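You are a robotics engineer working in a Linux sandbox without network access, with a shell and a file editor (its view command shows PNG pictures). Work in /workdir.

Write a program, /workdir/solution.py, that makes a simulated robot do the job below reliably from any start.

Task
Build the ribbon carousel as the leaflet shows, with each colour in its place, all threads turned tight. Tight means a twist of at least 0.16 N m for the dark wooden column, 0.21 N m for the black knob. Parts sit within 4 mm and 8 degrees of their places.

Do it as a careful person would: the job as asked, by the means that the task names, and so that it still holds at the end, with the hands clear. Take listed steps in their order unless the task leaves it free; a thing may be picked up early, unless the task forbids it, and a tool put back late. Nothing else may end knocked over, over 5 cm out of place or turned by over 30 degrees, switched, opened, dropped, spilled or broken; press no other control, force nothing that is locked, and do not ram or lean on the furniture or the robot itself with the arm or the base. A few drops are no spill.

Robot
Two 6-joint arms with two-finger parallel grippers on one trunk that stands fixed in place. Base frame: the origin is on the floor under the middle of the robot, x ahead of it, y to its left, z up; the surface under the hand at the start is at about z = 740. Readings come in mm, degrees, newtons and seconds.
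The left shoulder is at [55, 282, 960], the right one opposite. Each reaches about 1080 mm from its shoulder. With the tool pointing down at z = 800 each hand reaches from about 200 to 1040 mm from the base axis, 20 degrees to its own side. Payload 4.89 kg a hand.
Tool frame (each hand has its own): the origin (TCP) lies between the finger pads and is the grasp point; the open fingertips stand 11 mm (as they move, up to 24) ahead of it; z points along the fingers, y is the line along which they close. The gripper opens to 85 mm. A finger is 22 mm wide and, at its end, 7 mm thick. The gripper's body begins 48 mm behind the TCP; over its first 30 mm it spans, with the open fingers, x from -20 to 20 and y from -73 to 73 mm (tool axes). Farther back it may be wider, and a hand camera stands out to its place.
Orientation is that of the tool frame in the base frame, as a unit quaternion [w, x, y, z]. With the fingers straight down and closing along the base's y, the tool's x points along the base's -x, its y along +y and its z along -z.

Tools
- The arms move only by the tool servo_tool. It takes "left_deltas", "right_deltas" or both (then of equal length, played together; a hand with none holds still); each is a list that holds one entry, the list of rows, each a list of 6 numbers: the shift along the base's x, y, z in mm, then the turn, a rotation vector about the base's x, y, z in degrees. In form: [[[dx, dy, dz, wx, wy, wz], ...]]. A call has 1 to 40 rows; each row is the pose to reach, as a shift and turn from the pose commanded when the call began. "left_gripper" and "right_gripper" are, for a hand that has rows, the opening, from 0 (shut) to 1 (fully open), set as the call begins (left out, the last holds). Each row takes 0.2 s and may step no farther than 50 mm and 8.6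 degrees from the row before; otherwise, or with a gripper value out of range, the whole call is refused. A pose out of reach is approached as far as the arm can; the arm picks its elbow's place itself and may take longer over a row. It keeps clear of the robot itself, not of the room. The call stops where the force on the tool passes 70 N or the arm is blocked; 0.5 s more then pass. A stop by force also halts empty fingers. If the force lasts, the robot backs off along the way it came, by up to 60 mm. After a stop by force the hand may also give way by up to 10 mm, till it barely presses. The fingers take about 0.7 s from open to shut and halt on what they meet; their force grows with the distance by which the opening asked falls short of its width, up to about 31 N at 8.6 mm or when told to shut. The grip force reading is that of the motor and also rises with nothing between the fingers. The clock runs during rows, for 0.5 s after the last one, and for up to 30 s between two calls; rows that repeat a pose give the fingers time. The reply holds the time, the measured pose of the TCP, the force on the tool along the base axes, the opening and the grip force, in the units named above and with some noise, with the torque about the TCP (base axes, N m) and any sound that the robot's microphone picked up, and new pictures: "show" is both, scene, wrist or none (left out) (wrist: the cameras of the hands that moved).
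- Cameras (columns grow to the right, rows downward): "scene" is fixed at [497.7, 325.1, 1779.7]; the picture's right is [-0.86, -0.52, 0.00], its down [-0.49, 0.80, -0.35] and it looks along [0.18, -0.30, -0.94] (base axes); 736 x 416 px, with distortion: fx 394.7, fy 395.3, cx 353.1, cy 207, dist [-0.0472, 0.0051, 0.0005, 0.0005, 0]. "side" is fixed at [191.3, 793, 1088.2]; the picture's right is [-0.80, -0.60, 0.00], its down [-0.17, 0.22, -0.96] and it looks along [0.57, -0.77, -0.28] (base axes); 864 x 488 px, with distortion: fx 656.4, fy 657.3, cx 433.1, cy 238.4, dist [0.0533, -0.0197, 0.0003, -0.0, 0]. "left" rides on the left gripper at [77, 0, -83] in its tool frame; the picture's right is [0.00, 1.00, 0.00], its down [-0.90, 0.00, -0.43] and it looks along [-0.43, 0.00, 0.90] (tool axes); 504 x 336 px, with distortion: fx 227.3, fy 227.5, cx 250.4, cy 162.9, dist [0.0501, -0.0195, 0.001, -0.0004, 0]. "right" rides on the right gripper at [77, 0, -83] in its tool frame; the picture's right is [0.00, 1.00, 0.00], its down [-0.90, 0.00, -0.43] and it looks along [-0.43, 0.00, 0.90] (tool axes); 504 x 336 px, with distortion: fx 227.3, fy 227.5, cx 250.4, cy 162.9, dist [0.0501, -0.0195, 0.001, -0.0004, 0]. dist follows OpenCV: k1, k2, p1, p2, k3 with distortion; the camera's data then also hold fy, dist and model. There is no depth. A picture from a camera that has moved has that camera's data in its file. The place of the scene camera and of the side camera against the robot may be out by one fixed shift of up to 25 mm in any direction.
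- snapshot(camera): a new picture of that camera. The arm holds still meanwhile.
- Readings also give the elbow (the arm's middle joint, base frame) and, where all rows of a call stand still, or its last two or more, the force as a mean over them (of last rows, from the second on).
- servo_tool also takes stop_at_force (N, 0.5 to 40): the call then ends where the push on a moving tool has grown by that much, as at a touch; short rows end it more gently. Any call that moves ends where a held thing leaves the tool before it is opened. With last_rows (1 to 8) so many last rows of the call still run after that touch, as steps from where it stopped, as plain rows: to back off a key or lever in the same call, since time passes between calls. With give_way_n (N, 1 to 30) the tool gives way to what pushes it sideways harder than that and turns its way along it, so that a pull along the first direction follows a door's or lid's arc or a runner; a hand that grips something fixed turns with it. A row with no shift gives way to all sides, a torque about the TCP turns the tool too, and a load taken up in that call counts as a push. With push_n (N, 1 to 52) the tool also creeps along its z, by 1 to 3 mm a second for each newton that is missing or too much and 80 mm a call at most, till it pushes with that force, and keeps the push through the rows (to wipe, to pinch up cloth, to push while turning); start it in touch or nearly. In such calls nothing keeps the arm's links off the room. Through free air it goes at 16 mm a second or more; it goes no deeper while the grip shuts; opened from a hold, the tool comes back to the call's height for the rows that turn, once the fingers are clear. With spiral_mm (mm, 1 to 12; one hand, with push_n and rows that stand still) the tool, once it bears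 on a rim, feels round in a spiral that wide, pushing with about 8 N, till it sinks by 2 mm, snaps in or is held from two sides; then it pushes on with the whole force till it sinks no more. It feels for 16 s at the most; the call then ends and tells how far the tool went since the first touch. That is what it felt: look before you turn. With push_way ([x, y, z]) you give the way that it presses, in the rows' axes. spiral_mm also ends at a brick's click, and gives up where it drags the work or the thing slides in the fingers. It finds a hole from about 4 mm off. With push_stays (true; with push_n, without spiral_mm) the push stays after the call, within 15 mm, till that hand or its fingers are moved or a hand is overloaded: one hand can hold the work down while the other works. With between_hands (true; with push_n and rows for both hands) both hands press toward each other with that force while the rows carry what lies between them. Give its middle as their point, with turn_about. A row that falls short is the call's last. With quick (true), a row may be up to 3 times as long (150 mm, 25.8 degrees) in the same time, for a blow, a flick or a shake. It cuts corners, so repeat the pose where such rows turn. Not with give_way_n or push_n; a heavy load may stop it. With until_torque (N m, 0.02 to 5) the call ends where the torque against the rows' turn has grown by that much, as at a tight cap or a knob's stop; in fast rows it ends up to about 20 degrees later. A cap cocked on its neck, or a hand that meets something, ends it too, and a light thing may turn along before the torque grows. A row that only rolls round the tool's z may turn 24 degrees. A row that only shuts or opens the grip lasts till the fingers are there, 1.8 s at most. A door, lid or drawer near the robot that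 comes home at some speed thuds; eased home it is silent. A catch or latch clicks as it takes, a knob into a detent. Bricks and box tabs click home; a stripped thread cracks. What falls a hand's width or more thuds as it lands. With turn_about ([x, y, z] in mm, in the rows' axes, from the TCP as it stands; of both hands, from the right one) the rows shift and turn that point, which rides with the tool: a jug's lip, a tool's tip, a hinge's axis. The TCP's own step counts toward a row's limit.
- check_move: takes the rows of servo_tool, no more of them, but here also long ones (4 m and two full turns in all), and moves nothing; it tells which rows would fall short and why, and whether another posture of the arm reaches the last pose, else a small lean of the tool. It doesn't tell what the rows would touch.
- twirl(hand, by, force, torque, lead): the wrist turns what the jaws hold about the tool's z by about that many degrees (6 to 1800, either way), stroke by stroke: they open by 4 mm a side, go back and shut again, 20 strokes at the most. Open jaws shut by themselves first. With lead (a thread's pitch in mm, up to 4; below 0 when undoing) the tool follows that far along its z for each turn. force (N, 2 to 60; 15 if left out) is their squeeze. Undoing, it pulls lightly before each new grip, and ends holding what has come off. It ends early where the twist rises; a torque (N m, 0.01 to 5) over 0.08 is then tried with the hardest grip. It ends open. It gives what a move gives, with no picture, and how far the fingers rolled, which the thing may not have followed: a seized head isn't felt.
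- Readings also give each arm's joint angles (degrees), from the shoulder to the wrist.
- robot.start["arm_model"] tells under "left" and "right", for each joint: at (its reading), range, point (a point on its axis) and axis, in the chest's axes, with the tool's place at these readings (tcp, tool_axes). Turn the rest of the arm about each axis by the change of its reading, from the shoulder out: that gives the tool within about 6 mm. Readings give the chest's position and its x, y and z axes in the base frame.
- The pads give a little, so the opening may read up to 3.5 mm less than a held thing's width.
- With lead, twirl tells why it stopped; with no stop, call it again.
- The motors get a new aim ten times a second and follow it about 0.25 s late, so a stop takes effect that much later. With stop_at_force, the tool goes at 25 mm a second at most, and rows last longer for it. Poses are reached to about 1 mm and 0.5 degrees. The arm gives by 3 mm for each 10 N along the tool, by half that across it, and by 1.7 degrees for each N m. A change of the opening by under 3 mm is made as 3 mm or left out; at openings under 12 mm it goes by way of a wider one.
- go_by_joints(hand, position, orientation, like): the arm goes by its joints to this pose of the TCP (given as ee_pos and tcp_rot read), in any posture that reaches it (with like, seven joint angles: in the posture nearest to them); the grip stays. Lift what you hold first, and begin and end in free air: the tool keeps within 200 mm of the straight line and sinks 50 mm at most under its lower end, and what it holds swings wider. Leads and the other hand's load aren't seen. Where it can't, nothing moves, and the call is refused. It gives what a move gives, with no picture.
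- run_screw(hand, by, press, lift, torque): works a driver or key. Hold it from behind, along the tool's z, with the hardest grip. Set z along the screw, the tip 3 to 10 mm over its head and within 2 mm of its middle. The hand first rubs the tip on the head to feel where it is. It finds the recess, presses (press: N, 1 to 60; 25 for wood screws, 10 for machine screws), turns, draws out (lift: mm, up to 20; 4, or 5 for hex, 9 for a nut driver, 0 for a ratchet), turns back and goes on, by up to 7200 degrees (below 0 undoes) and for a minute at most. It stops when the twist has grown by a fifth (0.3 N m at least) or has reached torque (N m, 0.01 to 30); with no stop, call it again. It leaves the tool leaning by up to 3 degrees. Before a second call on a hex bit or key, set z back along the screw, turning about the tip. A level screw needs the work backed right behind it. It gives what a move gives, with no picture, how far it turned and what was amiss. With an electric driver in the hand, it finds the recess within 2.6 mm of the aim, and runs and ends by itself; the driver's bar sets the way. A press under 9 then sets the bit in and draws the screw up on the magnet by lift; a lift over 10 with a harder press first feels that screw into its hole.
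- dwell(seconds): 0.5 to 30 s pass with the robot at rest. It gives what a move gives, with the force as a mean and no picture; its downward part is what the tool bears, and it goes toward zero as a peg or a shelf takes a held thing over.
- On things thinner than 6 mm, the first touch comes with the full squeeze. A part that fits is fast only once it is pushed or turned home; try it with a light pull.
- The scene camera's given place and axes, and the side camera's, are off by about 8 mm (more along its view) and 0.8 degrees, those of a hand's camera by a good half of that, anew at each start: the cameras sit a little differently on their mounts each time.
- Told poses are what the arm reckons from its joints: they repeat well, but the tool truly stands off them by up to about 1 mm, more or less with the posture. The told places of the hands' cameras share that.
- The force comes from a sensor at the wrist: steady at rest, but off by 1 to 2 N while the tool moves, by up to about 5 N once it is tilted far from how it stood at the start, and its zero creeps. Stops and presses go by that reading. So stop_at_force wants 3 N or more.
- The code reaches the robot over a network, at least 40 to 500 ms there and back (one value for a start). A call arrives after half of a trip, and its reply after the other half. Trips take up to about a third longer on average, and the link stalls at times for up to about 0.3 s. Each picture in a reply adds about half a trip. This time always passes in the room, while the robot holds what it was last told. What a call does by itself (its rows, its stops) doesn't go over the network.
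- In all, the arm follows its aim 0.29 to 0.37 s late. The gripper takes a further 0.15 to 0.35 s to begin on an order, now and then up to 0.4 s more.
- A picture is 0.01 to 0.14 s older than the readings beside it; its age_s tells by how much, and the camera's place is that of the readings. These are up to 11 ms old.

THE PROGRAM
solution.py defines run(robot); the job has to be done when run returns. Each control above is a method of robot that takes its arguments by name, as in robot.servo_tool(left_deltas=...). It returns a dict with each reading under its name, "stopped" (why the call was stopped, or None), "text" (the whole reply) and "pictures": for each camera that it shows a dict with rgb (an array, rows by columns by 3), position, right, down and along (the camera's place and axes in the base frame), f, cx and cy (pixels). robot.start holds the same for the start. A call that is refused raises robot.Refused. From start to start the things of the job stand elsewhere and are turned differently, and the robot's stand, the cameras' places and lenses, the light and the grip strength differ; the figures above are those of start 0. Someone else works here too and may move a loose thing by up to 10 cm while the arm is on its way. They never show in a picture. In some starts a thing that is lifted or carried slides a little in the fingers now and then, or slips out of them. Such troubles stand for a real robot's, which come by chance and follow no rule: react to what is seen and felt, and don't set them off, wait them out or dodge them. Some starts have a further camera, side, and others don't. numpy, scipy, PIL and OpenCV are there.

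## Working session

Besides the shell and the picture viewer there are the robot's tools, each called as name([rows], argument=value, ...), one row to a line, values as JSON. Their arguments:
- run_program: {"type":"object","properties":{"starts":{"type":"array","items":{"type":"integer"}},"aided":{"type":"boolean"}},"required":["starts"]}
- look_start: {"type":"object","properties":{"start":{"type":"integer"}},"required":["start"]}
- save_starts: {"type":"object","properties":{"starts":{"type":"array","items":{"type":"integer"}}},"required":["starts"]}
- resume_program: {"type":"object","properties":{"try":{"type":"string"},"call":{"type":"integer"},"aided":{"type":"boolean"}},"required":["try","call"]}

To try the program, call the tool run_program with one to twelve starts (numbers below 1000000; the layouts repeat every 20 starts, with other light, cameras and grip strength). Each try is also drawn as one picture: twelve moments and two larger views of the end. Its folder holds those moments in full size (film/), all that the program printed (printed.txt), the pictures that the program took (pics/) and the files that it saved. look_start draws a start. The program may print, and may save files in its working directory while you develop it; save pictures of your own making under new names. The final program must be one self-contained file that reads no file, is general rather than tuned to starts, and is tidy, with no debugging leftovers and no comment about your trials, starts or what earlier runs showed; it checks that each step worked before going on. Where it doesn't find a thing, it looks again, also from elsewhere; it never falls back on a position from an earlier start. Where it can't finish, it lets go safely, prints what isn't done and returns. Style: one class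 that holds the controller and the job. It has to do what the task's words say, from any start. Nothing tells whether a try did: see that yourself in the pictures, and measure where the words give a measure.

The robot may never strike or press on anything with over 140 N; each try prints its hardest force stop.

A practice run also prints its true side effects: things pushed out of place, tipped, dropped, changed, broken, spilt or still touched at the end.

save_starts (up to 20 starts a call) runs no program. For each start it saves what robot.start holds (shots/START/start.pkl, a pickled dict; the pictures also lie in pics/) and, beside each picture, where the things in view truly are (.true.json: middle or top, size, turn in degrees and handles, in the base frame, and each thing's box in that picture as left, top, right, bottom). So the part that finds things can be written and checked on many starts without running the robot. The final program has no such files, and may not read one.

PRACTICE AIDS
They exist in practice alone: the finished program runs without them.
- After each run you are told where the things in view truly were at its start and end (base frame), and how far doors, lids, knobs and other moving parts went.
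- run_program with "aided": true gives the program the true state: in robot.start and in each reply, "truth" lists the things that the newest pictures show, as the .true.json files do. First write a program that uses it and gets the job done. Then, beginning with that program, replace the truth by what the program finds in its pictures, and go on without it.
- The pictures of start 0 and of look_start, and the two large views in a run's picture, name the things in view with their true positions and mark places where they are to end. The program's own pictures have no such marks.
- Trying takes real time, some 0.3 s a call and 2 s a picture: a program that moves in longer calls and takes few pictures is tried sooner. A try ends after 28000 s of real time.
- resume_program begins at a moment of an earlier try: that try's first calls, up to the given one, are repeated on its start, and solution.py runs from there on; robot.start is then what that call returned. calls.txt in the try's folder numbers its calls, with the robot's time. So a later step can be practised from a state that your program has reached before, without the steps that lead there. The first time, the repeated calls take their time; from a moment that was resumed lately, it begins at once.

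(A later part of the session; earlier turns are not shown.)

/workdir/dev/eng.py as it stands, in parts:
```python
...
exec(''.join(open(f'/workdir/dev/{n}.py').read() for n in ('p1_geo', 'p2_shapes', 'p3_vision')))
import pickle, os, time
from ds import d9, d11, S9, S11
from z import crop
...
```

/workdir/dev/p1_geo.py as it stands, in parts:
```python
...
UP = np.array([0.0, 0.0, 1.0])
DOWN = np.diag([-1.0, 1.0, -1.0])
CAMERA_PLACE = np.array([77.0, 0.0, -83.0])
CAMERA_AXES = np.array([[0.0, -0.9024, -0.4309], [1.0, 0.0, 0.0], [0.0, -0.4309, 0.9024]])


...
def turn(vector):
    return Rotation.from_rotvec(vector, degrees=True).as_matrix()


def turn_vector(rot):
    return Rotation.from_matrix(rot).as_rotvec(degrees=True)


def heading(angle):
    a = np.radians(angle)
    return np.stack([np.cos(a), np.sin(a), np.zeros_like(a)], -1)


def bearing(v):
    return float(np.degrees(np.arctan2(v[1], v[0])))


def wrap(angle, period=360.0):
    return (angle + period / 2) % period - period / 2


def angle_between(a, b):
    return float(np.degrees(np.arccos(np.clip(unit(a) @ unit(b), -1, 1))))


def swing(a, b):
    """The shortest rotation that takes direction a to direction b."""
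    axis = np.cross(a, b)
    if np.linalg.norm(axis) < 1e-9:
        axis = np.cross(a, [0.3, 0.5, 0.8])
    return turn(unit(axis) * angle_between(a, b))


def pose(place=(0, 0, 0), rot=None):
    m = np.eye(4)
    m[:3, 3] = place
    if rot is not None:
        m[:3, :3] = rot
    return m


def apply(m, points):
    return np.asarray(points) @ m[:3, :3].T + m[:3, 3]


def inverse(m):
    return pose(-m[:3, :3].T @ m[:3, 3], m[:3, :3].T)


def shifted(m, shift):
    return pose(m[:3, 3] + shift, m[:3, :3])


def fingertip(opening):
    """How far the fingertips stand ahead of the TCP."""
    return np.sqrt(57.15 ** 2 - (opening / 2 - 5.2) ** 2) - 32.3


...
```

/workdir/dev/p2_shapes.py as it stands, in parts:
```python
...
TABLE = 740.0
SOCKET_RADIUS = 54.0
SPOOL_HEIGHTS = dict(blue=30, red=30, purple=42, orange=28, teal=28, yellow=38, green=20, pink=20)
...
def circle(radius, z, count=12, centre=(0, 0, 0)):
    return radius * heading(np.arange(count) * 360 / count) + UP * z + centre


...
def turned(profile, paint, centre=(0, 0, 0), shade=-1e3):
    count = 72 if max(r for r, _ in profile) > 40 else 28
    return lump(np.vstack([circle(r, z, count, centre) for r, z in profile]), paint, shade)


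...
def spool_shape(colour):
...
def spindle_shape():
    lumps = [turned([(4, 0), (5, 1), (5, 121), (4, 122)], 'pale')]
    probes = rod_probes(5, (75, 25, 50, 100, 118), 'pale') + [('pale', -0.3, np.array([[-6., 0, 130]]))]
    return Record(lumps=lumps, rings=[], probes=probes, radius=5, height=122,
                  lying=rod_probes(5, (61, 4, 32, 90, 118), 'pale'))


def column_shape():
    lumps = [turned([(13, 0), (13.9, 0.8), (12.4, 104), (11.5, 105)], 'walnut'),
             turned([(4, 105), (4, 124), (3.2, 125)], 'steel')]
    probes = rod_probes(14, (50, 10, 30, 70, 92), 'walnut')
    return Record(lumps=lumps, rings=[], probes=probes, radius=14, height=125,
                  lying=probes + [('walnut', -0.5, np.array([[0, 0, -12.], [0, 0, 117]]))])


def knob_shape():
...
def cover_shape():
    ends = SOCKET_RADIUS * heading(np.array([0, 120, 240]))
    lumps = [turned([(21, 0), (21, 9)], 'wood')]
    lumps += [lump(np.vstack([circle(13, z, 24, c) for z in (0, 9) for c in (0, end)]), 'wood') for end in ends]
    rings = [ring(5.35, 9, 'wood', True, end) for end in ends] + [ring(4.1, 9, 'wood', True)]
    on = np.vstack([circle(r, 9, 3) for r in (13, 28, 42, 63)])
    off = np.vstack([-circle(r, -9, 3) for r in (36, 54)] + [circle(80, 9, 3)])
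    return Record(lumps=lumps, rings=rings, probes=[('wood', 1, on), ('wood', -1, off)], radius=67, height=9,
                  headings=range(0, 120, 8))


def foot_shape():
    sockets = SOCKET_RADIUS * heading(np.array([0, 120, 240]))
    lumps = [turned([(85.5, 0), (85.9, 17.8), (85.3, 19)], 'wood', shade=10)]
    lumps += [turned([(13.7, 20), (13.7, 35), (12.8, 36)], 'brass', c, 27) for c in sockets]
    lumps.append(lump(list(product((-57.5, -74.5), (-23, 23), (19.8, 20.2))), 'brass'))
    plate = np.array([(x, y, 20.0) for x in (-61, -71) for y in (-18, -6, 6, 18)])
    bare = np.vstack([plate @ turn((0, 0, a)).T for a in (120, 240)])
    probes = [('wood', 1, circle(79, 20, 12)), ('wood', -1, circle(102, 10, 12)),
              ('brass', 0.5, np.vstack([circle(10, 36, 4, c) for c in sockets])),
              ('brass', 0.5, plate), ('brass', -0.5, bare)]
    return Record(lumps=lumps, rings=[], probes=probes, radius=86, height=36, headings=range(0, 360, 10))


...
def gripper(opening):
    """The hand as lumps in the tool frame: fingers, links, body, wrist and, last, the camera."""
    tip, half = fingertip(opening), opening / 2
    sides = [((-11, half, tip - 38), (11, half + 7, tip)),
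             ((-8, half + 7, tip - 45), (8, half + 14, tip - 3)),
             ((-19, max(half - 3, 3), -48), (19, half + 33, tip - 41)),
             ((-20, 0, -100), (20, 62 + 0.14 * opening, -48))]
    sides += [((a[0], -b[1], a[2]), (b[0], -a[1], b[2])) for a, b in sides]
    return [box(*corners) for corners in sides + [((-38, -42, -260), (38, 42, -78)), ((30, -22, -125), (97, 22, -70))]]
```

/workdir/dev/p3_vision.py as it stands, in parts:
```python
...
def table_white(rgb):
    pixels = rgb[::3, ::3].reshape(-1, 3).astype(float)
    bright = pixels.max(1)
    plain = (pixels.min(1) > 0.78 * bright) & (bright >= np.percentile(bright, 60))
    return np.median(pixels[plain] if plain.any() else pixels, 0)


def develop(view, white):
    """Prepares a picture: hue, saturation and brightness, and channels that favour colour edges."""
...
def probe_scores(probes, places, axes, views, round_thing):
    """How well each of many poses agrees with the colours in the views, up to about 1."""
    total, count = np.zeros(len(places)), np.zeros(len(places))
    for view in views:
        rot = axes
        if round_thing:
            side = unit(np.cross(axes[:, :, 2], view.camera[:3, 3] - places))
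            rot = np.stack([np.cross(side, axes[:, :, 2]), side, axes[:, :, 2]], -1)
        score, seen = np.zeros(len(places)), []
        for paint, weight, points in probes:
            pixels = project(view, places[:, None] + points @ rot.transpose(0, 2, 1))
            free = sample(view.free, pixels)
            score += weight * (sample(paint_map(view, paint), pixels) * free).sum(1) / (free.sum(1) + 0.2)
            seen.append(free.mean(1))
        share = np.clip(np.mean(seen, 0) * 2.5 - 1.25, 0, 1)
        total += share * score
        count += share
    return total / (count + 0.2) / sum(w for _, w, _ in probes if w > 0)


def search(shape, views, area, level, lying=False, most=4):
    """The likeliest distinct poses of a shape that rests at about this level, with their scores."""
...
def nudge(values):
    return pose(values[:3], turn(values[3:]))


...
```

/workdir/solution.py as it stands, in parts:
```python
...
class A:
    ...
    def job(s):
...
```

```bash
cd /workdir/dev && python - <<'EOF'
t=open('p2_shapes.py').read()
t=t.replace("product((-57.5, -74.5)","product((-58, -74.2)")
t=t.replace("for c in (0, end)]), 'wood') for end in ends]","for c in (0, end / 2, end)]), 'wood')\n              for end in ends]")
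t=t.replace("((30, -22, -125), (97, 22, -70))","((30, -22, -260), (97, 22, -70))")
t+='''

def skin(lumps):
    """Points all over the outside of some lumps."""
    layers = [part.points for part in lumps]
    for part in lumps:
        heights = np.arange(part.points[:, 2].min() + 8, part.points[:, 2].max(), 8)
        layers += [part.points[::3] * (1, 1, 0) + UP * z for z in heights]
    return np.vstack(layers)


def clearance(tool, opening, points):
    """The least gap between the hand and these points."""
    local = apply(inverse(tool), points)
    gaps = (np.maximum(part.points.min(0) - local, local - part.points.max(0)) for part in gripper(round(opening)))
    return min(np.linalg.norm(np.maximum(gap, 0), axis=1).min() for gap in gaps)
'''
open('p2_shapes.py','w').write(t)
t=open('p3_vision.py').read()
t=t.replace("total / (count + 0.2) /","total / (count + 0.4) /")
open('p3_vision.py','w').write(t)
t=open('p1_geo.py').read()
t=t.replace('''CAMERA_PLACE = np.array([77.0, 0.0, -83.0])
CAMERA_AXES = np.array([[0.0, -0.9024, -0.4309], [1.0, 0.0, 0.0], [0.0, -0.4309, 0.9024]])
''','''CAMERA_OFFSET = 77.0
''')
t=t.replace('''def fingertip(''','''def tool_axes(yaw, lean=(0, 0, 0)):
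    """Fingers down, the camera on the side opposite to the bearing yaw, then leant by a rotation vector."""
    return turn(lean) @ turn((0, 0, yaw)) @ DOWN


def yaw_and_lean(rot):
    lean = swing(-UP, rot[:, 2])
    return bearing(-(lean.T @ rot)[:, 0]), turn_vector(lean)


def tilt(m):
    return angle_between(m[:3, 2], UP)


def fingertip(''')
open('p1_geo.py','w').write(t)
t=open('eng.py').read()
t=t.replace("import pickle, os, time","import pickle, os, time\nfrom geo import CAMERA_PLACE, CAMERA_AXES")
open('eng.py','w').write(t)
EOF
cat > p4_job.py <<'EOF'


# The job.

SAFE_HEIGHT = 902.0
WORK_AREA = ((370, 1020), (-600, 680))
THREAD_LEAD = 1.25
STROKE_YAW = 130.0
SPINDLE_TOP = 142.0
STUD_TOP = 145.0

# The leaflet's order. Sockets are named by their bearing from the one opposite the name plate.
BACK, LEFT, RIGHT = 0, 120, -120
STACKING = (('blue', RIGHT), ('red', LEFT), ('purple', BACK), ('orange', RIGHT), ('teal', LEFT),
            ('yellow', BACK), ('green', RIGHT), ('pink', LEFT))


def thing(name, kind, shape, **more):
    return Record(name=name, kind=kind, shape=shape, skin=skin(shape.lumps), pose=None, mounted=None, **more)


def build_plan():
    """The parts in their order. Heights are those of a part's underside over the foot's.

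    place: where it ends; entry: where it first meets its peg or hole; rest: how far it goes by being
    lowered; hold: the TCP's height over its underside; peg: what it goes onto; tight: the twist to reach.
    """
    def part(name, kind, shape, place, entry, hold, width, peg=None, rest=None, tight=None):
        return thing(name, kind, shape, place=np.array(place, float), entry=entry, hold=hold, width=width, peg=peg,
                     rest=rest or place[2], tight=tight, done=False, home=None)

    column = part('dark wooden column', 'column', column_shape(), (0, 0, 20), 36, 99, 25.5, rest=25, tight=0.24)
    spindles = {socket: part(f'{name} spindle', 'spindle', spindle_shape(), SOCKET_RADIUS * heading(socket) + 20 * UP,
                             36, 116, 10) for name, socket in (('back', BACK), ('left', LEFT), ('right', RIGHT))}
    plan = [column, *spindles.values()]
    levels = dict.fromkeys(spindles, 36)
    for colour, socket in STACKING:
        height = SPOOL_HEIGHTS[colour]
        plan.append(part(f'{colour} spool', 'spool', spool_shape(colour),
                         SOCKET_RADIUS * heading(socket) + levels[socket] * UP, SPINDLE_TOP,
                         max(height + 6, 28.5), 48, spindles[socket]))
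        levels[socket] += height
    plan.append(part('cover', 'cover', cover_shape(), (0, 0, 125), STUD_TOP, 18, 26, column))
    plan.append(part('black knob', 'knob', knob_shape(), (0, 0, 134), STUD_TOP, 30, 31.5, column, 141, 0.31))
    return plan


class RibbonCarousel:
    """Builds the carousel. A step that fails raises RuntimeError, and its part is then begun anew."""

    def __init__(self, robot):
        self.robot = robot
        self.left, self.right = (Record(name=name, side=side, load=None, held=None, white=None)
                                 for name, side in (('left', 1), ('right', -1)))
        self.read(robot.start)
        for hand in (self.left, self.right):
            picture = robot.start['pictures'][hand.name]
            hand.seat = pose((picture['position'] - hand.tool[:3, 3]) @ self.camera_axes(picture))
        self.foot = thing('foot', 'foot', foot_shape())
        self.parts = build_plan()
        self.fixtures = []

    # Moving

    def read(self, reply):
        for hand in (self.left, self.right):
            w, x, y, z = reply[f'{hand.name}_tcp_rot']
            hand.tool = pose(reply[f'{hand.name}_ee_pos'], Rotation.from_quat([x, y, z, w]).as_matrix())
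            hand.opening = reply[f'{hand.name}_opening']
            hand.twist = reply[f'{hand.name}_wrist_torque'][2]

    def drive(self, hand, rows, opening=None, **options):
        options[f'{hand.name}_deltas'] = [np.round(rows, 3).tolist()]
        if opening is not None:
            options[f'{hand.name}_gripper'] = float(np.clip(opening / 85, 0, 1))
        reply = self.robot.servo_tool(**options)
        self.read(reply)
        if hand.load and hand.opening < hand.load.width - 5:
            part, hand.load = hand.load, None
            raise RuntimeError(f'the {part.name} left the fingers')
        return reply

    def stay(self, hand, opening=None, **options):
        return self.drive(hand, np.zeros((1, 6)), opening, **options)

    def go(self, hand, goal, opening=None, pace=45):
        """Moves straight through free air."""
        (yaw, lean), (goal_yaw, goal_lean) = yaw_and_lean(hand.tool[:3, :3]), yaw_and_lean(goal[:3, :3])
        shift = goal[:3, 3] - hand.tool[:3, 3]
        sweep = abs(goal_yaw - yaw) + np.linalg.norm(goal_lean - lean)
        if sweep > 165:
            middle = tool_axes((yaw + goal_yaw) / 2, (lean + goal_lean) / 2)
            self.go(hand, pose(hand.tool[:3, 3] + shift / 2, middle), opening, pace)
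            return self.go(hand, goal, None, pace)
        count = int(max(np.linalg.norm(shift) / pace, sweep / 8)) + 1
        rows = [np.r_[shift * t, turn_vector(tool_axes(yaw + (goal_yaw - yaw) * t, lean + (goal_lean - lean) * t)
                                             @ hand.tool[:3, :3].T)] for t in np.arange(1, count + 1) / count]
        self.drive(hand, rows, opening)
        if np.linalg.norm(goal[:3, 3] - hand.tool[:3, 3]) > 10:
            raise RuntimeError(f'the {hand.name} hand did not get where it should')

    def reach(self, hand, goal, opening=None):
        self.go(hand, goal, opening)
        for _ in range(2):
            if np.linalg.norm(goal[:3, 3] - hand.tool[:3, 3]) > 0.3:
                self.go(hand, goal)

    def feel(self, hand, stages, force=3.5):
        """Goes through stages of (TCP place, mm a row) till the hand meets something; tells whether it did."""
        path = [hand.tool[:3, 3]]
        for place, pace in stages:
            path += list(np.linspace(path[-1], place, int(np.linalg.norm(place - path[-1]) / pace) + 2)[1:])
        rows = np.hstack([path[1:] - path[0], np.zeros((len(path) - 1, 3))])
        return bool(self.drive(hand, rows, stop_at_force=force)['stopped'])

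    def roll(self, hand, angle, sink=0.0, rate=23, **options):
        count = int(abs(angle) / rate) + 1
        return self.drive(hand, np.outer(np.arange(1, count + 1) / count, (0, 0, -sink, 0, 0, angle)), **options)

    def hang(self, hand, rot):
        """How far the hand and its load reach below the TCP."""
        points = [part.points for part in gripper(round(hand.opening))]
        if hand.load:
            points.append(apply(hand.held, hand.load.skin))
        return -(np.vstack(points) @ rot[2]).min()

    def travel(self, hand, goal, opening=None):
        """Goes up, across above everything, and down."""
        level = SAFE_HEIGHT + max(self.hang(hand, m[:3, :3]) for m in (hand.tool, goal))
        if hand.tool[2, 3] < level - 3:
            self.go(hand, shifted(hand.tool, UP * (level - hand.tool[2, 3])))
        self.go(hand, shifted(goal, UP * max(0, level - goal[2, 3])), opening)
        if goal[2, 3] < level:
            self.go(hand, goal)

    def park(self, hand):
        goal = pose((560, 400 * hand.side, 1040), DOWN)
        if np.linalg.norm(goal[:3, 3] - hand.tool[:3, 3]) > 20:
            self.travel(hand, goal, 85)

    def use(self, hand):
        self.park(self.left if hand is self.right else self.right)
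        return hand

    def back_out(self, hand, opening):
        """Opens and draws back along the fingers."""
        hand.load = None
        self.stay(hand, opening)
        self.go(hand, shifted(hand.tool, -40 * hand.tool[:3, 2]), pace=20)

    # Looking

    @staticmethod
    def camera_axes(picture):
        return Rotation.from_matrix(np.array([picture[key] for key in ('right', 'down', 'along')]).T).as_matrix()

    def look(self, hand):
        picture = self.stay(hand, show='wrist')['pictures'][hand.name]
        view = Record(rgb=picture['rgb'], focal=np.array([picture['f'], picture['fy']]), dist=picture['dist'],
                      centre=np.array([picture['cx'], picture['cy']]), tool=hand.tool, opening=hand.opening,
                      camera=pose(hand.tool[:3, 3], self.camera_axes(picture)) @ hand.seat)
        develop(view, table_white(view.rgb) if hand.white is None else hand.white)
        return view

    def look_down(self, hand, point, yaw, back=0, aside=0, height=0):
        """Looks with the camera above a point, or so far behind and beside it, and the hand at a safe height."""
        rot = tool_axes(yaw)
        place = point + (CAMERA_OFFSET - back) * heading(yaw) + aside * heading(yaw + 90)
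        self.travel(hand, pose((*place[:2], max(height, SAFE_HEIGHT + self.hang(hand, rot))), rot))
        return self.look(hand)

    def survey(self, hand, y):
        views = []
        for x in (520, 680, 830):
            self.travel(hand, pose((x, y, 1060), tool_axes(0, (0, 15, 0))), 85)
            views.append(self.look(hand))
        return views

    def standing(self, *but):
        """All that is known to stand on the table."""
        loads = [self.left.load, self.right.load, *but]
        return [t for t in (self.foot, *self.parts, *self.fixtures)
                if t.pose is not None and not any(t is other for other in loads)]

    def screens(self, part, at):
        """What may hide a part from the camera."""
        near = [t for t in self.standing(part) if np.linalg.norm((t.pose - at)[:2, 3]) < 200]
        loads = [(hand.load.shape.lumps, hand.tool @ hand.held) for hand in (self.left, self.right)
                 if hand.load and hand.load is not part]
        return [(t.shape.lumps, t.pose) for t in near if t is not self.foot] + loads

    def refine(self, part, start, views):
        """Fits a loose part; quality tells how well both its edges and its colours agree."""
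        shape, lying = part.shape, tilt(start) > 50
        lean = 2 if part.kind in ('spindle', 'column') and not lying else 8
        spin = 8 if lying or part.kind == 'cover' else 0
        others = self.screens(part, start)
        found = fit(shape, start, views, (6, 6, 5, lean, lean, spin), pose(centre(shape, start)), others)
        if tilt(found.pose) < (2.5 if part.kind == 'cover' else 4.5):
            level = swing(found.pose[:3, 2], UP) @ found.pose[:3, :3]
            start = pose(centre(shape, found.pose) - UP * shape.height / 2, level)
            found = fit(shape, start, views, (3, 3, 3, 0, 0, spin), None, others, (2.5, 2))
        colours = probe_scores(shape.lying if lying else shape.probes, found.pose[None, :3, 3],
                               found.pose[None, :3, :3], views, hasattr(shape, 'lying'))[0]
        found.quality = colours * found.support
        return found

    def recognise(self, part, views, area):
        """Searches the views for a loose part, standing or lying, and notes its pose, or None."""
        shape = part.shape
        starts = search(shape, views, area, TABLE + (16 if part.kind == 'cover' else 5))
        if hasattr(shape, 'lying'):
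            starts += search(shape, views, area, TABLE + 3, lying=True, most=2)
        taken = [centre(t.shape, t.pose) for t in self.standing(part) if t.kind == part.kind]
        best, part.pose = 0.25, None
        for score, start in sorted(starts, key=lambda s: -s[0]):
            if score < best or any(np.linalg.norm(centre(shape, start) - other) < 20 for other in taken):
                continue
            both_ways = part.kind == 'knob' and tilt(start) > 50
            for way in (start, end_for_end(shape, start))[:1 + both_ways]:
                found = self.refine(part, way, views)
                if found.quality > best:
                    best, part.pose = found.quality, found.pose
        return part.pose is not None

    def hunt(self, hand, part):
        views = []
        for y in (300, 40, 480, -200):
            views += self.survey(hand, y * hand.side)
            if self.recognise(part, views, WORK_AREA):
                return
        raise RuntimeError(f'the {part.name} is nowhere to be seen')

    def locate(self, hand, part):
        """Looks at a loose part from two sides, following it if it has moved."""
        for _ in range(4):
            if part.pose is None:
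                self.hunt(hand, part)
            middle = centre(part.shape, part.pose)
            height = middle[2] + part.shape.height / 2 + 80
            views = [self.look_down(hand, middle, 0, 45, aside, height) for aside in (-55, 55)]
            found = self.refine(part, part.pose, views)
            if found.quality > 0.4 and min(found.supports) > 0.4:
                part.pose = found.pose
                return views
            if self.recognise(part, views, around(middle)) and np.linalg.norm(
                    centre(part.shape, part.pose) - middle) < 25:
                return views
        raise RuntimeError(f'the {part.name} could not be made out')

    def set_foot(self, at):
        self.foot.pose = at
        for part in self.parts:
            if part.mounted is not None:
                part.pose = at @ part.mounted

    def fit_foot(self, views, start):
        self.set_foot(start)
        return fit(self.foot.shape, start, views, (6, 6, 0, 0, 0, 3), None, self.screens(self.foot, start))

    def track_foot(self, views):
        """Measures the foot anew; tells whether it was found."""
        old = self.foot.pose
        found = self.fit_foot(views, old)
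        if found.support < 0.6:
            for _, start in search(self.foot.shape, views, around(old[:3, 3]), TABLE, most=2):
                turned_by = wrap(bearing(start[:3, 0]) - bearing(old[:3, 0]), 120)
                for spin in (0, turned_by):
                    other = self.fit_foot(views, pose(start[:3, 3], turn((0, 0, spin)) @ old[:3, :3]))
                    found = max(found, other, key=lambda f: f.support)
        self.set_foot(found.pose if found.support > 0.5 else old)
        return found.support > 0.5

    def look_at_foot(self, hand, yaw):
        for height, back in ((1000, 50), (1000, 50), (1100, 60), (1060, 0)):
            aim = self.foot.pose[:3, 3]
            view = self.look_down(hand, aim, yaw, back, 0, height)
            if self.track_foot([view]) and np.linalg.norm(self.foot.pose[:3, 3] - aim) < 25:
                return view
        raise RuntimeError('the foot could not be made out')

    def calibrate(self, hand):
        """Finds how the camera sits on the hand by looking at the foot while the wrist rolls."""
        x, y = self.foot.pose[:2, 3]
        views = []
        for yaw, z in ((0, 1000), (-120, 1000), (-120, 860), (0, 860), (120, 860), (120, 1000)):
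            self.go(hand, pose((x, y, z), tool_axes(yaw)), 85)
            views.append(self.look(hand))
        found = fit(self.foot.shape, self.foot.pose, views, (10, 10, 0, 0, 0, 5), None, (), (14, 8, 4, 2.5, 2), True)
        if min(found.supports) < 0.6:
            return None
        hand.seat = hand.seat @ found.seat
        choices = np.array([turn((0, 0, a)) @ found.pose[:3, :3] for a in (0, 120, 240)])
        plate = probe_scores(self.foot.shape.probes, np.tile(found.pose[:3, 3], (3, 1)), choices, views, False)
        self.foot.pose = pose(found.pose[:3, 3], choices[plate.argmax()])
        return found.seat

    def get_bearings(self):
        """Finds the foot, calibrates each hand's camera on it, and finds that hand's parts."""
        for hand in (self.left, self.right):
            self.use(hand)
            views = self.survey(hand, 300 * hand.side)
            hand.white = np.mean([table_white(view.rgb) for view in views], 0)
            for y in (0, 100, -100):
                self.travel(hand, pose((680, y, 1080), tool_axes(0, (0, 15, 0))))
                overview = [self.look(hand)]
                feet = search(self.foot.shape, overview, WORK_AREA, TABLE, most=1)
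                if feet:
                    self.foot.pose = self.fit_foot(overview, feet[0][1]).pose
                    correction = self.calibrate(hand)
                    if correction is not None:
                        break
            else:
                raise RuntimeError('the foot could not be found')
            for view in views:
                view.camera = view.camera @ correction
                develop(view, hand.white)
            for part in self.parts:
                if self.hand_for(part) is hand and self.recognise(part, views, WORK_AREA):
                    self.note_home(part)

    def note_home(self, part):
        """Remembers a part's holder as an obstacle, or its bare place as a spot to set things on."""
        if tilt(part.pose) < 1 and part.kind in ('spool', 'column'):
            part.home = part.pose[:3, 3]
        elif tilt(part.pose) < 1 and part.kind in ('spindle', 'cover'):
            profile = [(12, 0), (12, 16)] if part.kind == 'spindle' else [(19, -10), (19, 0)]
            self.fixtures.append(thing('holder', 'holder', Record(lumps=[turned(profile, None)], height=16)))
            self.fixtures[-1].pose = part.pose

    def hand_for(self, part):
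        return self.left if part.kind == 'spool' else self.right

    # Taking and carrying

    def roomiest(self, choices, *but):
        """Of choices that begin with a tool pose and an opening, the one with most room and least turn."""
        points = np.vstack([apply(t.pose, t.skin) for t in self.standing(*but)])
        points = points[np.linalg.norm(points - choices[0][0][:3, 3], axis=1) < 260]
        points = np.vstack([points, (0, 0, 0)])
        return max(choices, key=lambda c: min(clearance(c[0], c[1], points), 10) + 0.2 * c[1]
                   - 0.02 * abs(yaw_and_lean(c[0][:3, :3])[0]))

    def grip_from_above(self, part, yaw):
        lean = turn_vector(swing(UP, part.pose[:3, 2]))
        place = apply(part.pose, UP * part.hold)
        if part.kind == 'cover':
            arm = max(heading(np.array([0, 120, 240])) @ part.pose[:3, :3].T, key=lambda a: a @ heading(yaw))
            yaw, place = bearing(turn(-lean) @ arm), place + 30 * arm
        return pose(place, tool_axes(yaw, lean))

    def take(self, hand, part, views, grip_at, choices):
        """Grips a part. grip_at gives the tool's pose for a choice, from where the part is last seen."""
        _, opening, choice = self.roomiest([(grip_at(part, c), part.width + gap, c) for c in choices
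                                            for gap in (16, 9)], part)

        def grip_and_hover():
            grip = grip_at(part, choice)
            floor = min(apply(part.pose, part.skin)[:, 2].min(), TABLE + 6) + 1.5
            lowest = min(apply(grip, finger.points)[:, 2].min() for finger in gripper(round(part.width))[:5:4])
            grip = shifted(grip, UP * max(0, floor - lowest))
            nearest = apply(inverse(grip) @ part.pose, part.skin)[:, 2].min()
            return grip, shifted(grip, grip[:3, 2] * max(nearest - 42, -70))

        self.travel(hand, grip_and_hover()[1], opening)
        found = self.refine(part, part.pose, views + [self.look(hand)])
        if found.supports[-1] < min(0.5, 0.7 * found.support):
            raise RuntimeError(f'the {part.name} has moved')
        part.pose = found.pose
        grip, hover = grip_and_hover()
        self.reach(hand, hover)
        self.feel(hand, [(grip[:3, 3], 8)], 4)
        check = fit(part.shape, part.pose, [self.look(hand)], (3, 3, 0, 0, 0, 0), pose(centre(part.shape, part.pose)),
                    self.screens(part, part.pose))
        if (np.linalg.norm(grip[:3, 3] - hand.tool[:3, 3]) > 4 or check.support < 0.3
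                or np.linalg.norm((check.pose - part.pose)[:3, 3]) > 4):
            self.go(hand, hover, pace=15)
            raise RuntimeError(f'the fingers did not get round the {part.name}')
        self.stay(hand, 0)
        if abs(hand.opening - part.width) > 4:
            self.back_out(hand, opening)
            raise RuntimeError(f'the fingers missed the {part.name}')
        hand.load, hand.held = part, squared(part, inverse(hand.tool) @ part.pose)
        self.go(hand, shifted(hand.tool, 30 * UP), pace=12)

    def measure_load(self, hand, view):
        """Measures how the load sits in the fingers now."""
        part, pads = hand.load, view.tool @ pose((0, 0, 12))
        slack = dict(spool=(2, 0.3, 3, 0.3, 3, 0), cover=(2, 0.5, 3, 0.5, 3, 0.7)).get(part.kind, (0.7, 0.3, 4, 0.3, 1, 0))
        best = None
        for slide, swivel in product((0, 5, 10, 16), (0, -7, 7, -15, 15)):
            start = shifted(pads @ nudge((0, 0, 0, 0, swivel, 0)) @ inverse(pads) @ view.tool @ hand.held, -slide * UP)
            found = fit(part.shape, start, [view], slack, pads)
            if best is None or found.support > best.support + 0.05:
                best = found
            if best.support > 0.8:
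                break
        if best.support > 0.4:
            hand.held = inverse(view.tool) @ best.pose
        return best.support > 0.4

    # Mounting

    def peg_tip(self, hand, peg, yaw):
        """Looks straight down on a spindle or on the column's stud and tells where its tip is."""
        tip = UP * peg.shape.height
        view = self.look_down(hand, apply(peg.pose, tip), yaw, 0, 0, 945)
        found = fit(peg.shape, peg.pose, [view], (2, 2, 0, 0, 0, 0), None, self.screens(peg, peg.pose), (4, 2.5, 2))
        return apply(found.pose if found.support > 0.4 else peg.pose, tip)

    def tool_over(self, hand, spin, place):
        """The tool's pose that stands the load upright at this place, turned by spin against the foot."""
        return pose(place, turn((0, 0, spin)) @ self.foot.pose[:3, :3]) @ inverse(hand.held)

    def insert(self, hand, part):
        """Carries the load over the foot and lowers it into its place."""
        def seat(height):
            return apply(self.foot.pose, (*part.place[:2], height))

        def deepest():
            """A spool is let go where the palm nears the spindle's tip, and slides the rest of the way."""
            return max(part.rest, SPINDLE_TOP - 42 - hand.held[2, 3]) if part.kind == 'spool' else part.rest

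        spins = range(0, 360, 120 if part.kind == 'cover' else 15)
        choices = [(self.tool_over(hand, spin, seat(deepest())), part.width + 10, spin) for spin in spins]
        limit = 125 if tilt(hand.held) > 160 else 70
        tool, _, spin = self.roomiest([c for c in choices if abs(yaw_and_lean(c[0][:3, :3])[0]) < limit])
        yaw = yaw_and_lean(tool[:3, :3])[0]
        for _ in range(3):
            view = self.look_at_foot(hand, yaw)
            self.measure_load(hand, view)
            aim = self.peg_tip(hand, part.peg, yaw) if part.peg else seat(part.entry)
            self.travel(hand, self.tool_over(hand, spin, np.r_[aim[:2], TABLE + part.entry + 8]))
            close = self.look(hand)
            self.measure_load(hand, close)
            if not part.peg and self.track_foot([close]):
                aim = seat(part.entry)
            offsets = [np.zeros(3)] if part.kind == 'cover' else [np.zeros(3), *circle(1.5, 0, 6), *circle(3, 0, 9)]
            for offset in offsets:
                if self.lower(hand, part, spin, aim + offset, seat(deepest())):
                    return
        raise RuntimeError(f'the {part.name} would not go into its place')

    def lower(self, hand, part, spin, entry, end):
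        """One try at lowering the load, slowly where it meets things; it comes back up if that fails."""
        above = self.tool_over(hand, spin, np.r_[entry[:2], TABLE + part.entry + 4])
        self.reach(hand, above)
        start = above[:3, 3]
        depth = TABLE + part.entry + 4 - end[2]
        if part.kind == 'spool':
            bottom = self.tool_over(hand, spin, end)[:3, 3]
            stages = [(start - 8 * UP, 1), (np.r_[bottom[:2], start[2] - 20], 4), (bottom + 3 * UP, 15), (bottom - 2 * UP, 1.5)]
        else:
            stages = [(start - min(10, depth) * UP, 1), (start - (depth + 2) * UP, 2)]
        self.feel(hand, stages)
        short = (hand.tool @ hand.held)[2, 3] - end[2]
        if short < min(4, (depth - 4) / 2):
            return True
        self.go(hand, shifted(hand.tool, UP * (start[2] - hand.tool[2, 3])), pace=15)
        return False

    def confirm(self, hand, part, lowest, highest):
        """Checks from above that a part sits on the foot at a height within these, and notes how."""
        yaw = yaw_and_lean(hand.tool[:3, :3])[0]
        for aside in (0, 50):
            expected = self.foot.pose @ pose((*part.place[:2], (lowest + highest) / 2))
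            view = self.look_down(hand, expected[:3, 3], yaw, 45, aside, 950)
            part.pose = None
            self.track_foot([view])
            expected = self.foot.pose @ pose((*part.place[:2], (lowest + highest) / 2))
            lean = 3 if part.kind in ('spool', 'cover') else 0.5
            found = fit(part.shape, expected, [view], (1, 1, 4, lean, lean, 3 * (part.kind == 'cover')), None,
                        self.screens(part, expected))
            mounted = inverse(self.foot.pose) @ found.pose
            if (found.support > 0.45 and lowest - 3 < mounted[2, 3] < highest + 3 and tilt(mounted) < 5
                    and np.linalg.norm((mounted[:3, 3] - part.place)[:2]) < 3.5):
                part.mounted = pose((*(mounted[:2, 3] if part.kind == 'spool' else part.place[:2]), lowest))
                self.set_foot(self.foot.pose)
                return
        part.mounted, part.pose = None, found.pose if found.support > 0.45 else None
        raise RuntimeError(f'the {part.name} does not sit in its place')

    def steady_twist(self, hand):
        readings = []
        for _ in range(3):
            self.stay(hand)
            readings.append(hand.twist)
        return np.mean(readings)

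    def screw_down(self, hand, part):
        """Turns a part down its thread, stroke by stroke, and then tight by the wrist's torque."""
        x, y = self.foot.pose[:2, 3]
        opening, travel = part.width + 11, part.rest - part.place[2]

        def grip(sunk):
            return pose((x, y, TABLE + part.rest - sunk + part.hold), tool_axes(STROKE_YAW))

        self.travel(hand, shifted(grip(0), 45 * UP), opening)
        self.reach(hand, shifted(grip(0), 45 * UP))
        if self.feel(hand, [(grip(0)[:3, 3], 8)], 4):
            raise RuntimeError(f'the fingers did not get round the {part.name}')
        zero = self.steady_twist(hand)
        turned_by, snug = 0.0, 0
        while turned_by < 360 * (travel / THREAD_LEAD + 3):
            self.stay(hand, 0)
            if abs(hand.opening - part.width) > 4:
                self.back_out(hand, opening)
                raise RuntimeError(f'the fingers missed the {part.name}')
            yaw = STROKE_YAW
            while yaw > 10 - STROKE_YAW:
                if snug:
                    twist = self.steady_twist(hand) - zero
                    if twist > part.tight:
                        self.back_out(hand, opening)
                        return
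                    self.roll(hand, -np.clip((part.tight - twist) / 0.022, 1.5, 6), 0.4 * (snug < 5), 3)
                    snug = 0 if snug > 5 and twist < 0.05 else snug + 1
                else:
                    angle = STROKE_YAW + yaw
                    snug = int(bool(self.roll(hand, -angle, angle / 360 * THREAD_LEAD, 12, until_torque=0.1)['stopped']))
                now = yaw_and_lean(hand.tool[:3, :3])[0]
                turned_by, yaw = turned_by + yaw - now, now
            self.stay(hand, opening)
            sunk = min(travel, turned_by / 360 * THREAD_LEAD)
            self.roll(hand, STROKE_YAW - yaw, hand.tool[2, 3] - grip(sunk)[2, 3])
        self.back_out(hand, opening)
        raise RuntimeError(f'the {part.name} did not come tight')

    def mount(self, part):
        hand = self.use(self.hand_for(part))
        if hand.load is None and part.mounted is None:
            views = self.locate(hand, part)
            if tilt(part.pose) > 50:
                raise RuntimeError('lying')
            self.take(hand, part, views, self.grip_from_above, range(-120, 121, 15))
        if hand.load:
            self.insert(hand, part)
            self.back_out(hand, part.width + 11)
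        self.confirm(hand, part, part.place[2], part.rest)
        if part.tight:
            self.screw_down(hand, part)
            self.confirm(hand, part, part.place[2], part.place[2])

    def build(self):
        self.get_bearings()
        for part in self.parts:
            for tries_left in range(5, -1, -1):
                try:
                    self.mount(part)
                    part.done = True
                    break
                except RuntimeError as trouble:
                    print(f'{trouble}; trying again' if tries_left else trouble)
            else:
                return

    def run(self):
        try:
            self.build()
        except (RuntimeError, self.robot.Refused) as trouble:
            print(trouble)
        for hand in (self.left, self.right):
            self.park(hand)
        missing = [part.name for part in self.parts if not part.done]
        print('Not done: ' + ', '.join(missing) if missing else 'The carousel is built.')


def run(robot):
    RibbonCarousel(robot).run()
EOF
cat >> p2_shapes.py <<'EOF'


def centre(shape, at):
    return apply(at, UP * shape.height / 2)


def end_for_end(shape, at):
    return at @ pose(UP * shape.height, turn((180, 0, 0)))


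def around(point, reach=140):
    return tuple((c - reach, c + reach) for c in point[:2])


def squared(part, held):
    """How a part sits in the tool frame once the pads have centred and straightened it."""
    rot = swing(held[:3, 2], held[:3, 2] * (1, 0, 1)) @ held[:3, :3]
    if part.kind == 'cover':
        rot = rot @ turn((0, 0, -wrap(bearing(rot[0]), 120)))
    pinch = apply(inverse(held), (0, 0, 12)) * (0, 0, 1)
    return pose(apply(held, pinch) * (1, 0, 1) - rot @ pinch, rot)
EOF
cat > p9_dev.py <<'EOF'


import pickle, time
_fit = fit
FITS = []
def fit(shape, start, views, *a, **k):
    r = _fit(shape, start, views, *a, **k)
    import sys
    f = sys._getframe(1); FITS.append((f.f_code.co_name, [getattr(v, 'no', -1) for v in views], start, r.pose, round(r.support, 2), r.count))
    return r
class Dev(RibbonCarousel):
    def __init__(s, robot):
        s.views = []; s.calls = []; s.ev = []; s.truth = []; s.stage = ''; s.t = 0
        super().__init__(robot)
    def read(s, r):
        super().read(r); s.t = r['time_s']; s.truth = r.get('truth', [])
        import sys
        f = sys._getframe(1); names = []
        while f and len(names) < 6: names.append(f.f_code.co_name); f = f.f_back
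        s.calls.append((s.stage, names, {k: v for k, v in r.items() if k not in ('pictures', 'text')}))
    def look(s, hand):
        import sys
        v = super().look(hand); v.no = len(s.views); v.fr = sys._getframe(1).f_code.co_name
        if v.fr == 'look_down': v.fr = sys._getframe(2).f_code.co_name
        s.views.append(dict(v={k: x for k, x in vars(v).items() if k not in ('hsv', 'tones', 'maps', 'free')}, hand=hand.name, white=hand.white, seat=hand.seat, stage=s.stage, truth=s.truth, call=len(s.calls) - 1,
                            load=hand.load and hand.load.name, held=hand.held, poses={t.name: t.pose for t in (s.foot, *s.parts)}))
        return v
    def log(s, *a): s.ev.append('%4.0f c%d %s: ' % (s.t, len(s.calls) - 1, s.stage) + ' '.join(str(np.round(x, 2)) if isinstance(x, (float, np.ndarray)) else str(x) for x in a))
    def mount(s, part):
        s.stage = part.name
        try: super().mount(part)
        except RuntimeError as e: s.log('TROUBLE', e); raise
    def lower(s, hand, part, spin, entry, end):
        s._end = end
        r = super().lower(hand, part, spin, entry, end)
        s.log('lower', r, 'aim-seat', (entry - end)[:2], 'short', s._short, 'held', centre(part.shape, hand.held), 180 - tilt(hand.held))
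        return r
    def feel(s, hand, *a, **k):
        r = super().feel(hand, *a, **k)
        if hand.load and hasattr(s, '_end'): s._short = float((hand.tool @ hand.held)[2, 3] - s._end[2])
        return r
    def steady_twist(s, hand):
        r = super().steady_twist(hand); s.log('twist', float(yaw_and_lean(hand.tool[:3, :3])[0]), float(r)); return r
    def dump(s):
        pickle.dump(dict(views=s.views, calls=s.calls, fits=FITS), open('log.pkl', 'wb')); open('events.txt', 'w').write('\n'.join(s.ev) + '\n')
def run(robot):
    d = Dev(robot)
    try: d.run()
    finally: d.dump()
EOF
cat > mk.sh <<'EOF'
#!/bin/sh
cd /workdir/dev; cat p1_geo.py p2_shapes.py p3_vision.py p4_job.py "$@" > ../solution.py; python -m py_compile ../solution.py; python -m pyflakes ../solution.py 2>/dev/null; wc -l ../solution.py
EOF
chmod +x mk.sh; ./mk.sh p9_dev.py
```

```text
1099 ../solution.py
```

run_program(starts=[46,52], aided=true)

```text
start 46: the program ran to its end; ended at 457 s after 249 calls; force stops 0; side effects: none; picture: runs/012_start46/film.png
truly, at the start (base frame, mm): carousel foot middle [791.0, -35.0, 758.0], turned -1.0 degrees; wooden spindle middle [622.0, -423.0, 807.0], turned -101.0 degrees; wooden spindle middle [695.0, -437.0, 807.0], turned -101.0 degrees; wooden spindle middle [769.0, -452.0, 807.0], turned -101.0 degrees; purple ribbon spool middle [926.0, 334.0, 766.0], turned -82.0 degrees; yellow ribbon spool middle [831.0, 325.0, 765.0], turned 14.0 degrees; red ribbon spool middle [711.0, 203.0, 761.0], turned 87.0 degrees; teal ribbon spool middle [683.0, 397.0, 759.0], turned 180.0 degrees; pink ribbon spool middle [755.0, 347.0, 756.0], turned -90.0 degrees; blue ribbon spool middle [755.0, 265.0, 761.0], turned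 -90.0 degrees; orange ribbon spool middle [840.0, 243.0, 760.0], turned 54.0 degrees; green ribbon spool middle [592.0, 136.0, 755.0], turned 70.0 degrees; three-armed cover middle [851.0, -341.0, 760.0], turned -101.0 degrees; dark wooden column middle [696.0, -356.0, 808.0], turned -101.0 degrees; black knob middle [717.0, -231.0, 758.0], turned 177.0 degrees; ribbon spool board middle [755.0, 265.0, 743.0], turned -90.0 degrees
truly, at the end (base frame, mm): carousel foot middle [791.0, -36.0, 758.0], turned -2.0 degrees; wooden spindle middle [836.0, -64.0, 821.0], turned -103.0 degrees; wooden spindle middle [792.0, 18.0, 821.0], turned -103.0 degrees; wooden spindle middle [743.0, -62.0, 821.0], turned -102.0 degrees; purple ribbon spool middle [926.0, 334.0, 766.0], turned -82.0 degrees; yellow ribbon spool middle [831.0, 325.0, 765.0], turned 14.0 degrees; red ribbon spool middle [711.0, 203.0, 761.0], turned 87.0 degrees; teal ribbon spool middle [683.0, 397.0, 759.0], turned 180.0 degrees; pink ribbon spool middle [755.0, 347.0, 756.0], turned -90.0 degrees; blue ribbon spool middle [828.0, -22.0, 775.0], turned -85.0 degrees; orange ribbon spool middle [840.0, 243.0, 760.0], turned 54.0 degrees; green ribbon spool middle [592.0, 136.0, 755.0], turned 70.0 degrees; three-armed cover middle [851.0, -341.0, 760.0], turned -101.0 degrees; dark wooden column middle [791.0, -36.0, 823.0], turned -100.0 degrees; black knob middle [717.0, -230.0, 758.0], turned 177.0 degrees; carousel parts board middle [757.0, -358.0, 751.0], turned -101.0 degrees
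the left hand did not get where it should; trying again
the left hand did not get where it should; trying again
the left hand did not get where it should; trying again
the left hand did not get where it should; trying again
the left hand did not get where it should; trying again
the left hand did not get where it should
Not done: blue spool, red spool, purple spool, orange spool, teal spool, yellow spool, green spool, pink spool, cover, black knob

start 52: the program ran to its end; ended at 955 s after 643 calls; force stops 0; side effects: none; picture: runs/012_start52/film.png
truly, at the start (base frame, mm): carousel foot middle [615.0, 48.0, 758.0], turned -175.0 degrees; wooden spindle middle [522.0, -299.0, 807.0], turned -91.0 degrees; wooden spindle middle [597.0, -300.0, 807.0], turned -91.0 degrees; wooden spindle middle [672.0, -302.0, 807.0], turned -91.0 degrees; purple ribbon spool middle [584.0, 433.0, 767.0], turned -95.0 degrees; yellow ribbon spool middle [764.0, 510.0, 765.0], turned -123.0 degrees; red ribbon spool middle [607.0, 329.0, 761.0], turned 140.0 degrees; teal ribbon spool middle [544.0, 533.0, 760.0], turned 2.0 degrees; pink ribbon spool middle [652.0, 483.0, 756.0], turned -177.0 degrees; blue ribbon spool middle [655.0, 415.0, 761.0], turned -90.0 degrees; orange ribbon spool middle [730.0, 361.0, 760.0], turned 47.0 degrees; green ribbon spool middle [509.0, 335.0, 756.0], turned -86.0 degrees; three-armed cover middle [733.0, -178.0, 760.0], turned -91.0 degrees; dark wooden column middle [584.0, -220.0, 808.0], turned -91.0 degrees; black knob middle [567.0, -169.0, 758.0], turned 43.0 degrees; carousel parts board middle [644.0, -211.0, 751.0], turned -91.0 degrees
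truly, at the end (base frame, mm): carousel foot middle [614.0, 48.0, 758.0], turned -175.0 degrees; wooden spindle middle [659.0, 79.0, 821.0], turned -87.0 degrees; wooden spindle middle [566.0, 72.0, 821.0], turned -86.0 degrees; wooden spindle middle [619.0, -6.0, 821.0], turned -88.0 degrees; purple ribbon spool middle [618.0, -6.0, 797.0], turned -137.0 degrees; yellow ribbon spool middle [619.0, -5.0, 837.0], turned -164.0 degrees; red ribbon spool middle [659.0, 79.0, 791.0], turned 142.0 degrees; teal ribbon spool middle [658.0, 79.0, 820.0], turned 7.0 degrees; pink ribbon spool middle [659.0, 79.0, 844.0], turned -172.0 degrees; blue ribbon spool middle [566.0, 72.0, 791.0], turned -41.0 degrees; orange ribbon spool middle [566.0, 71.0, 820.0], turned 51.0 degrees; green ribbon spool middle [565.0, 71.0, 844.0], turned -81.0 degrees; three-armed cover middle [612.0, 62.0, 869.0], turned 5.0 degrees; dark wooden column middle [614.0, 48.0, 823.0], turned -80.0 degrees; black knob middle [567.0, -168.0, 758.0], turned 43.0 degrees; closet door middle [527.0, -616.0, 1056.0], slid to 880.0 (shut 0.0, open 880.0)
truly, parts that move: closet door slides from 0 (shut) to 880 (open) mm: 880 at the start, 880 to 880 on the way, 880 at the end
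the cover does not sit in its place; trying again
the right hand did not get where it should; trying again
the right hand did not get where it should; trying again
the right hand did not get where it should; trying again
the right hand did not get where it should; trying again
the right hand did not get where it should
Not done: cover, black knob
```

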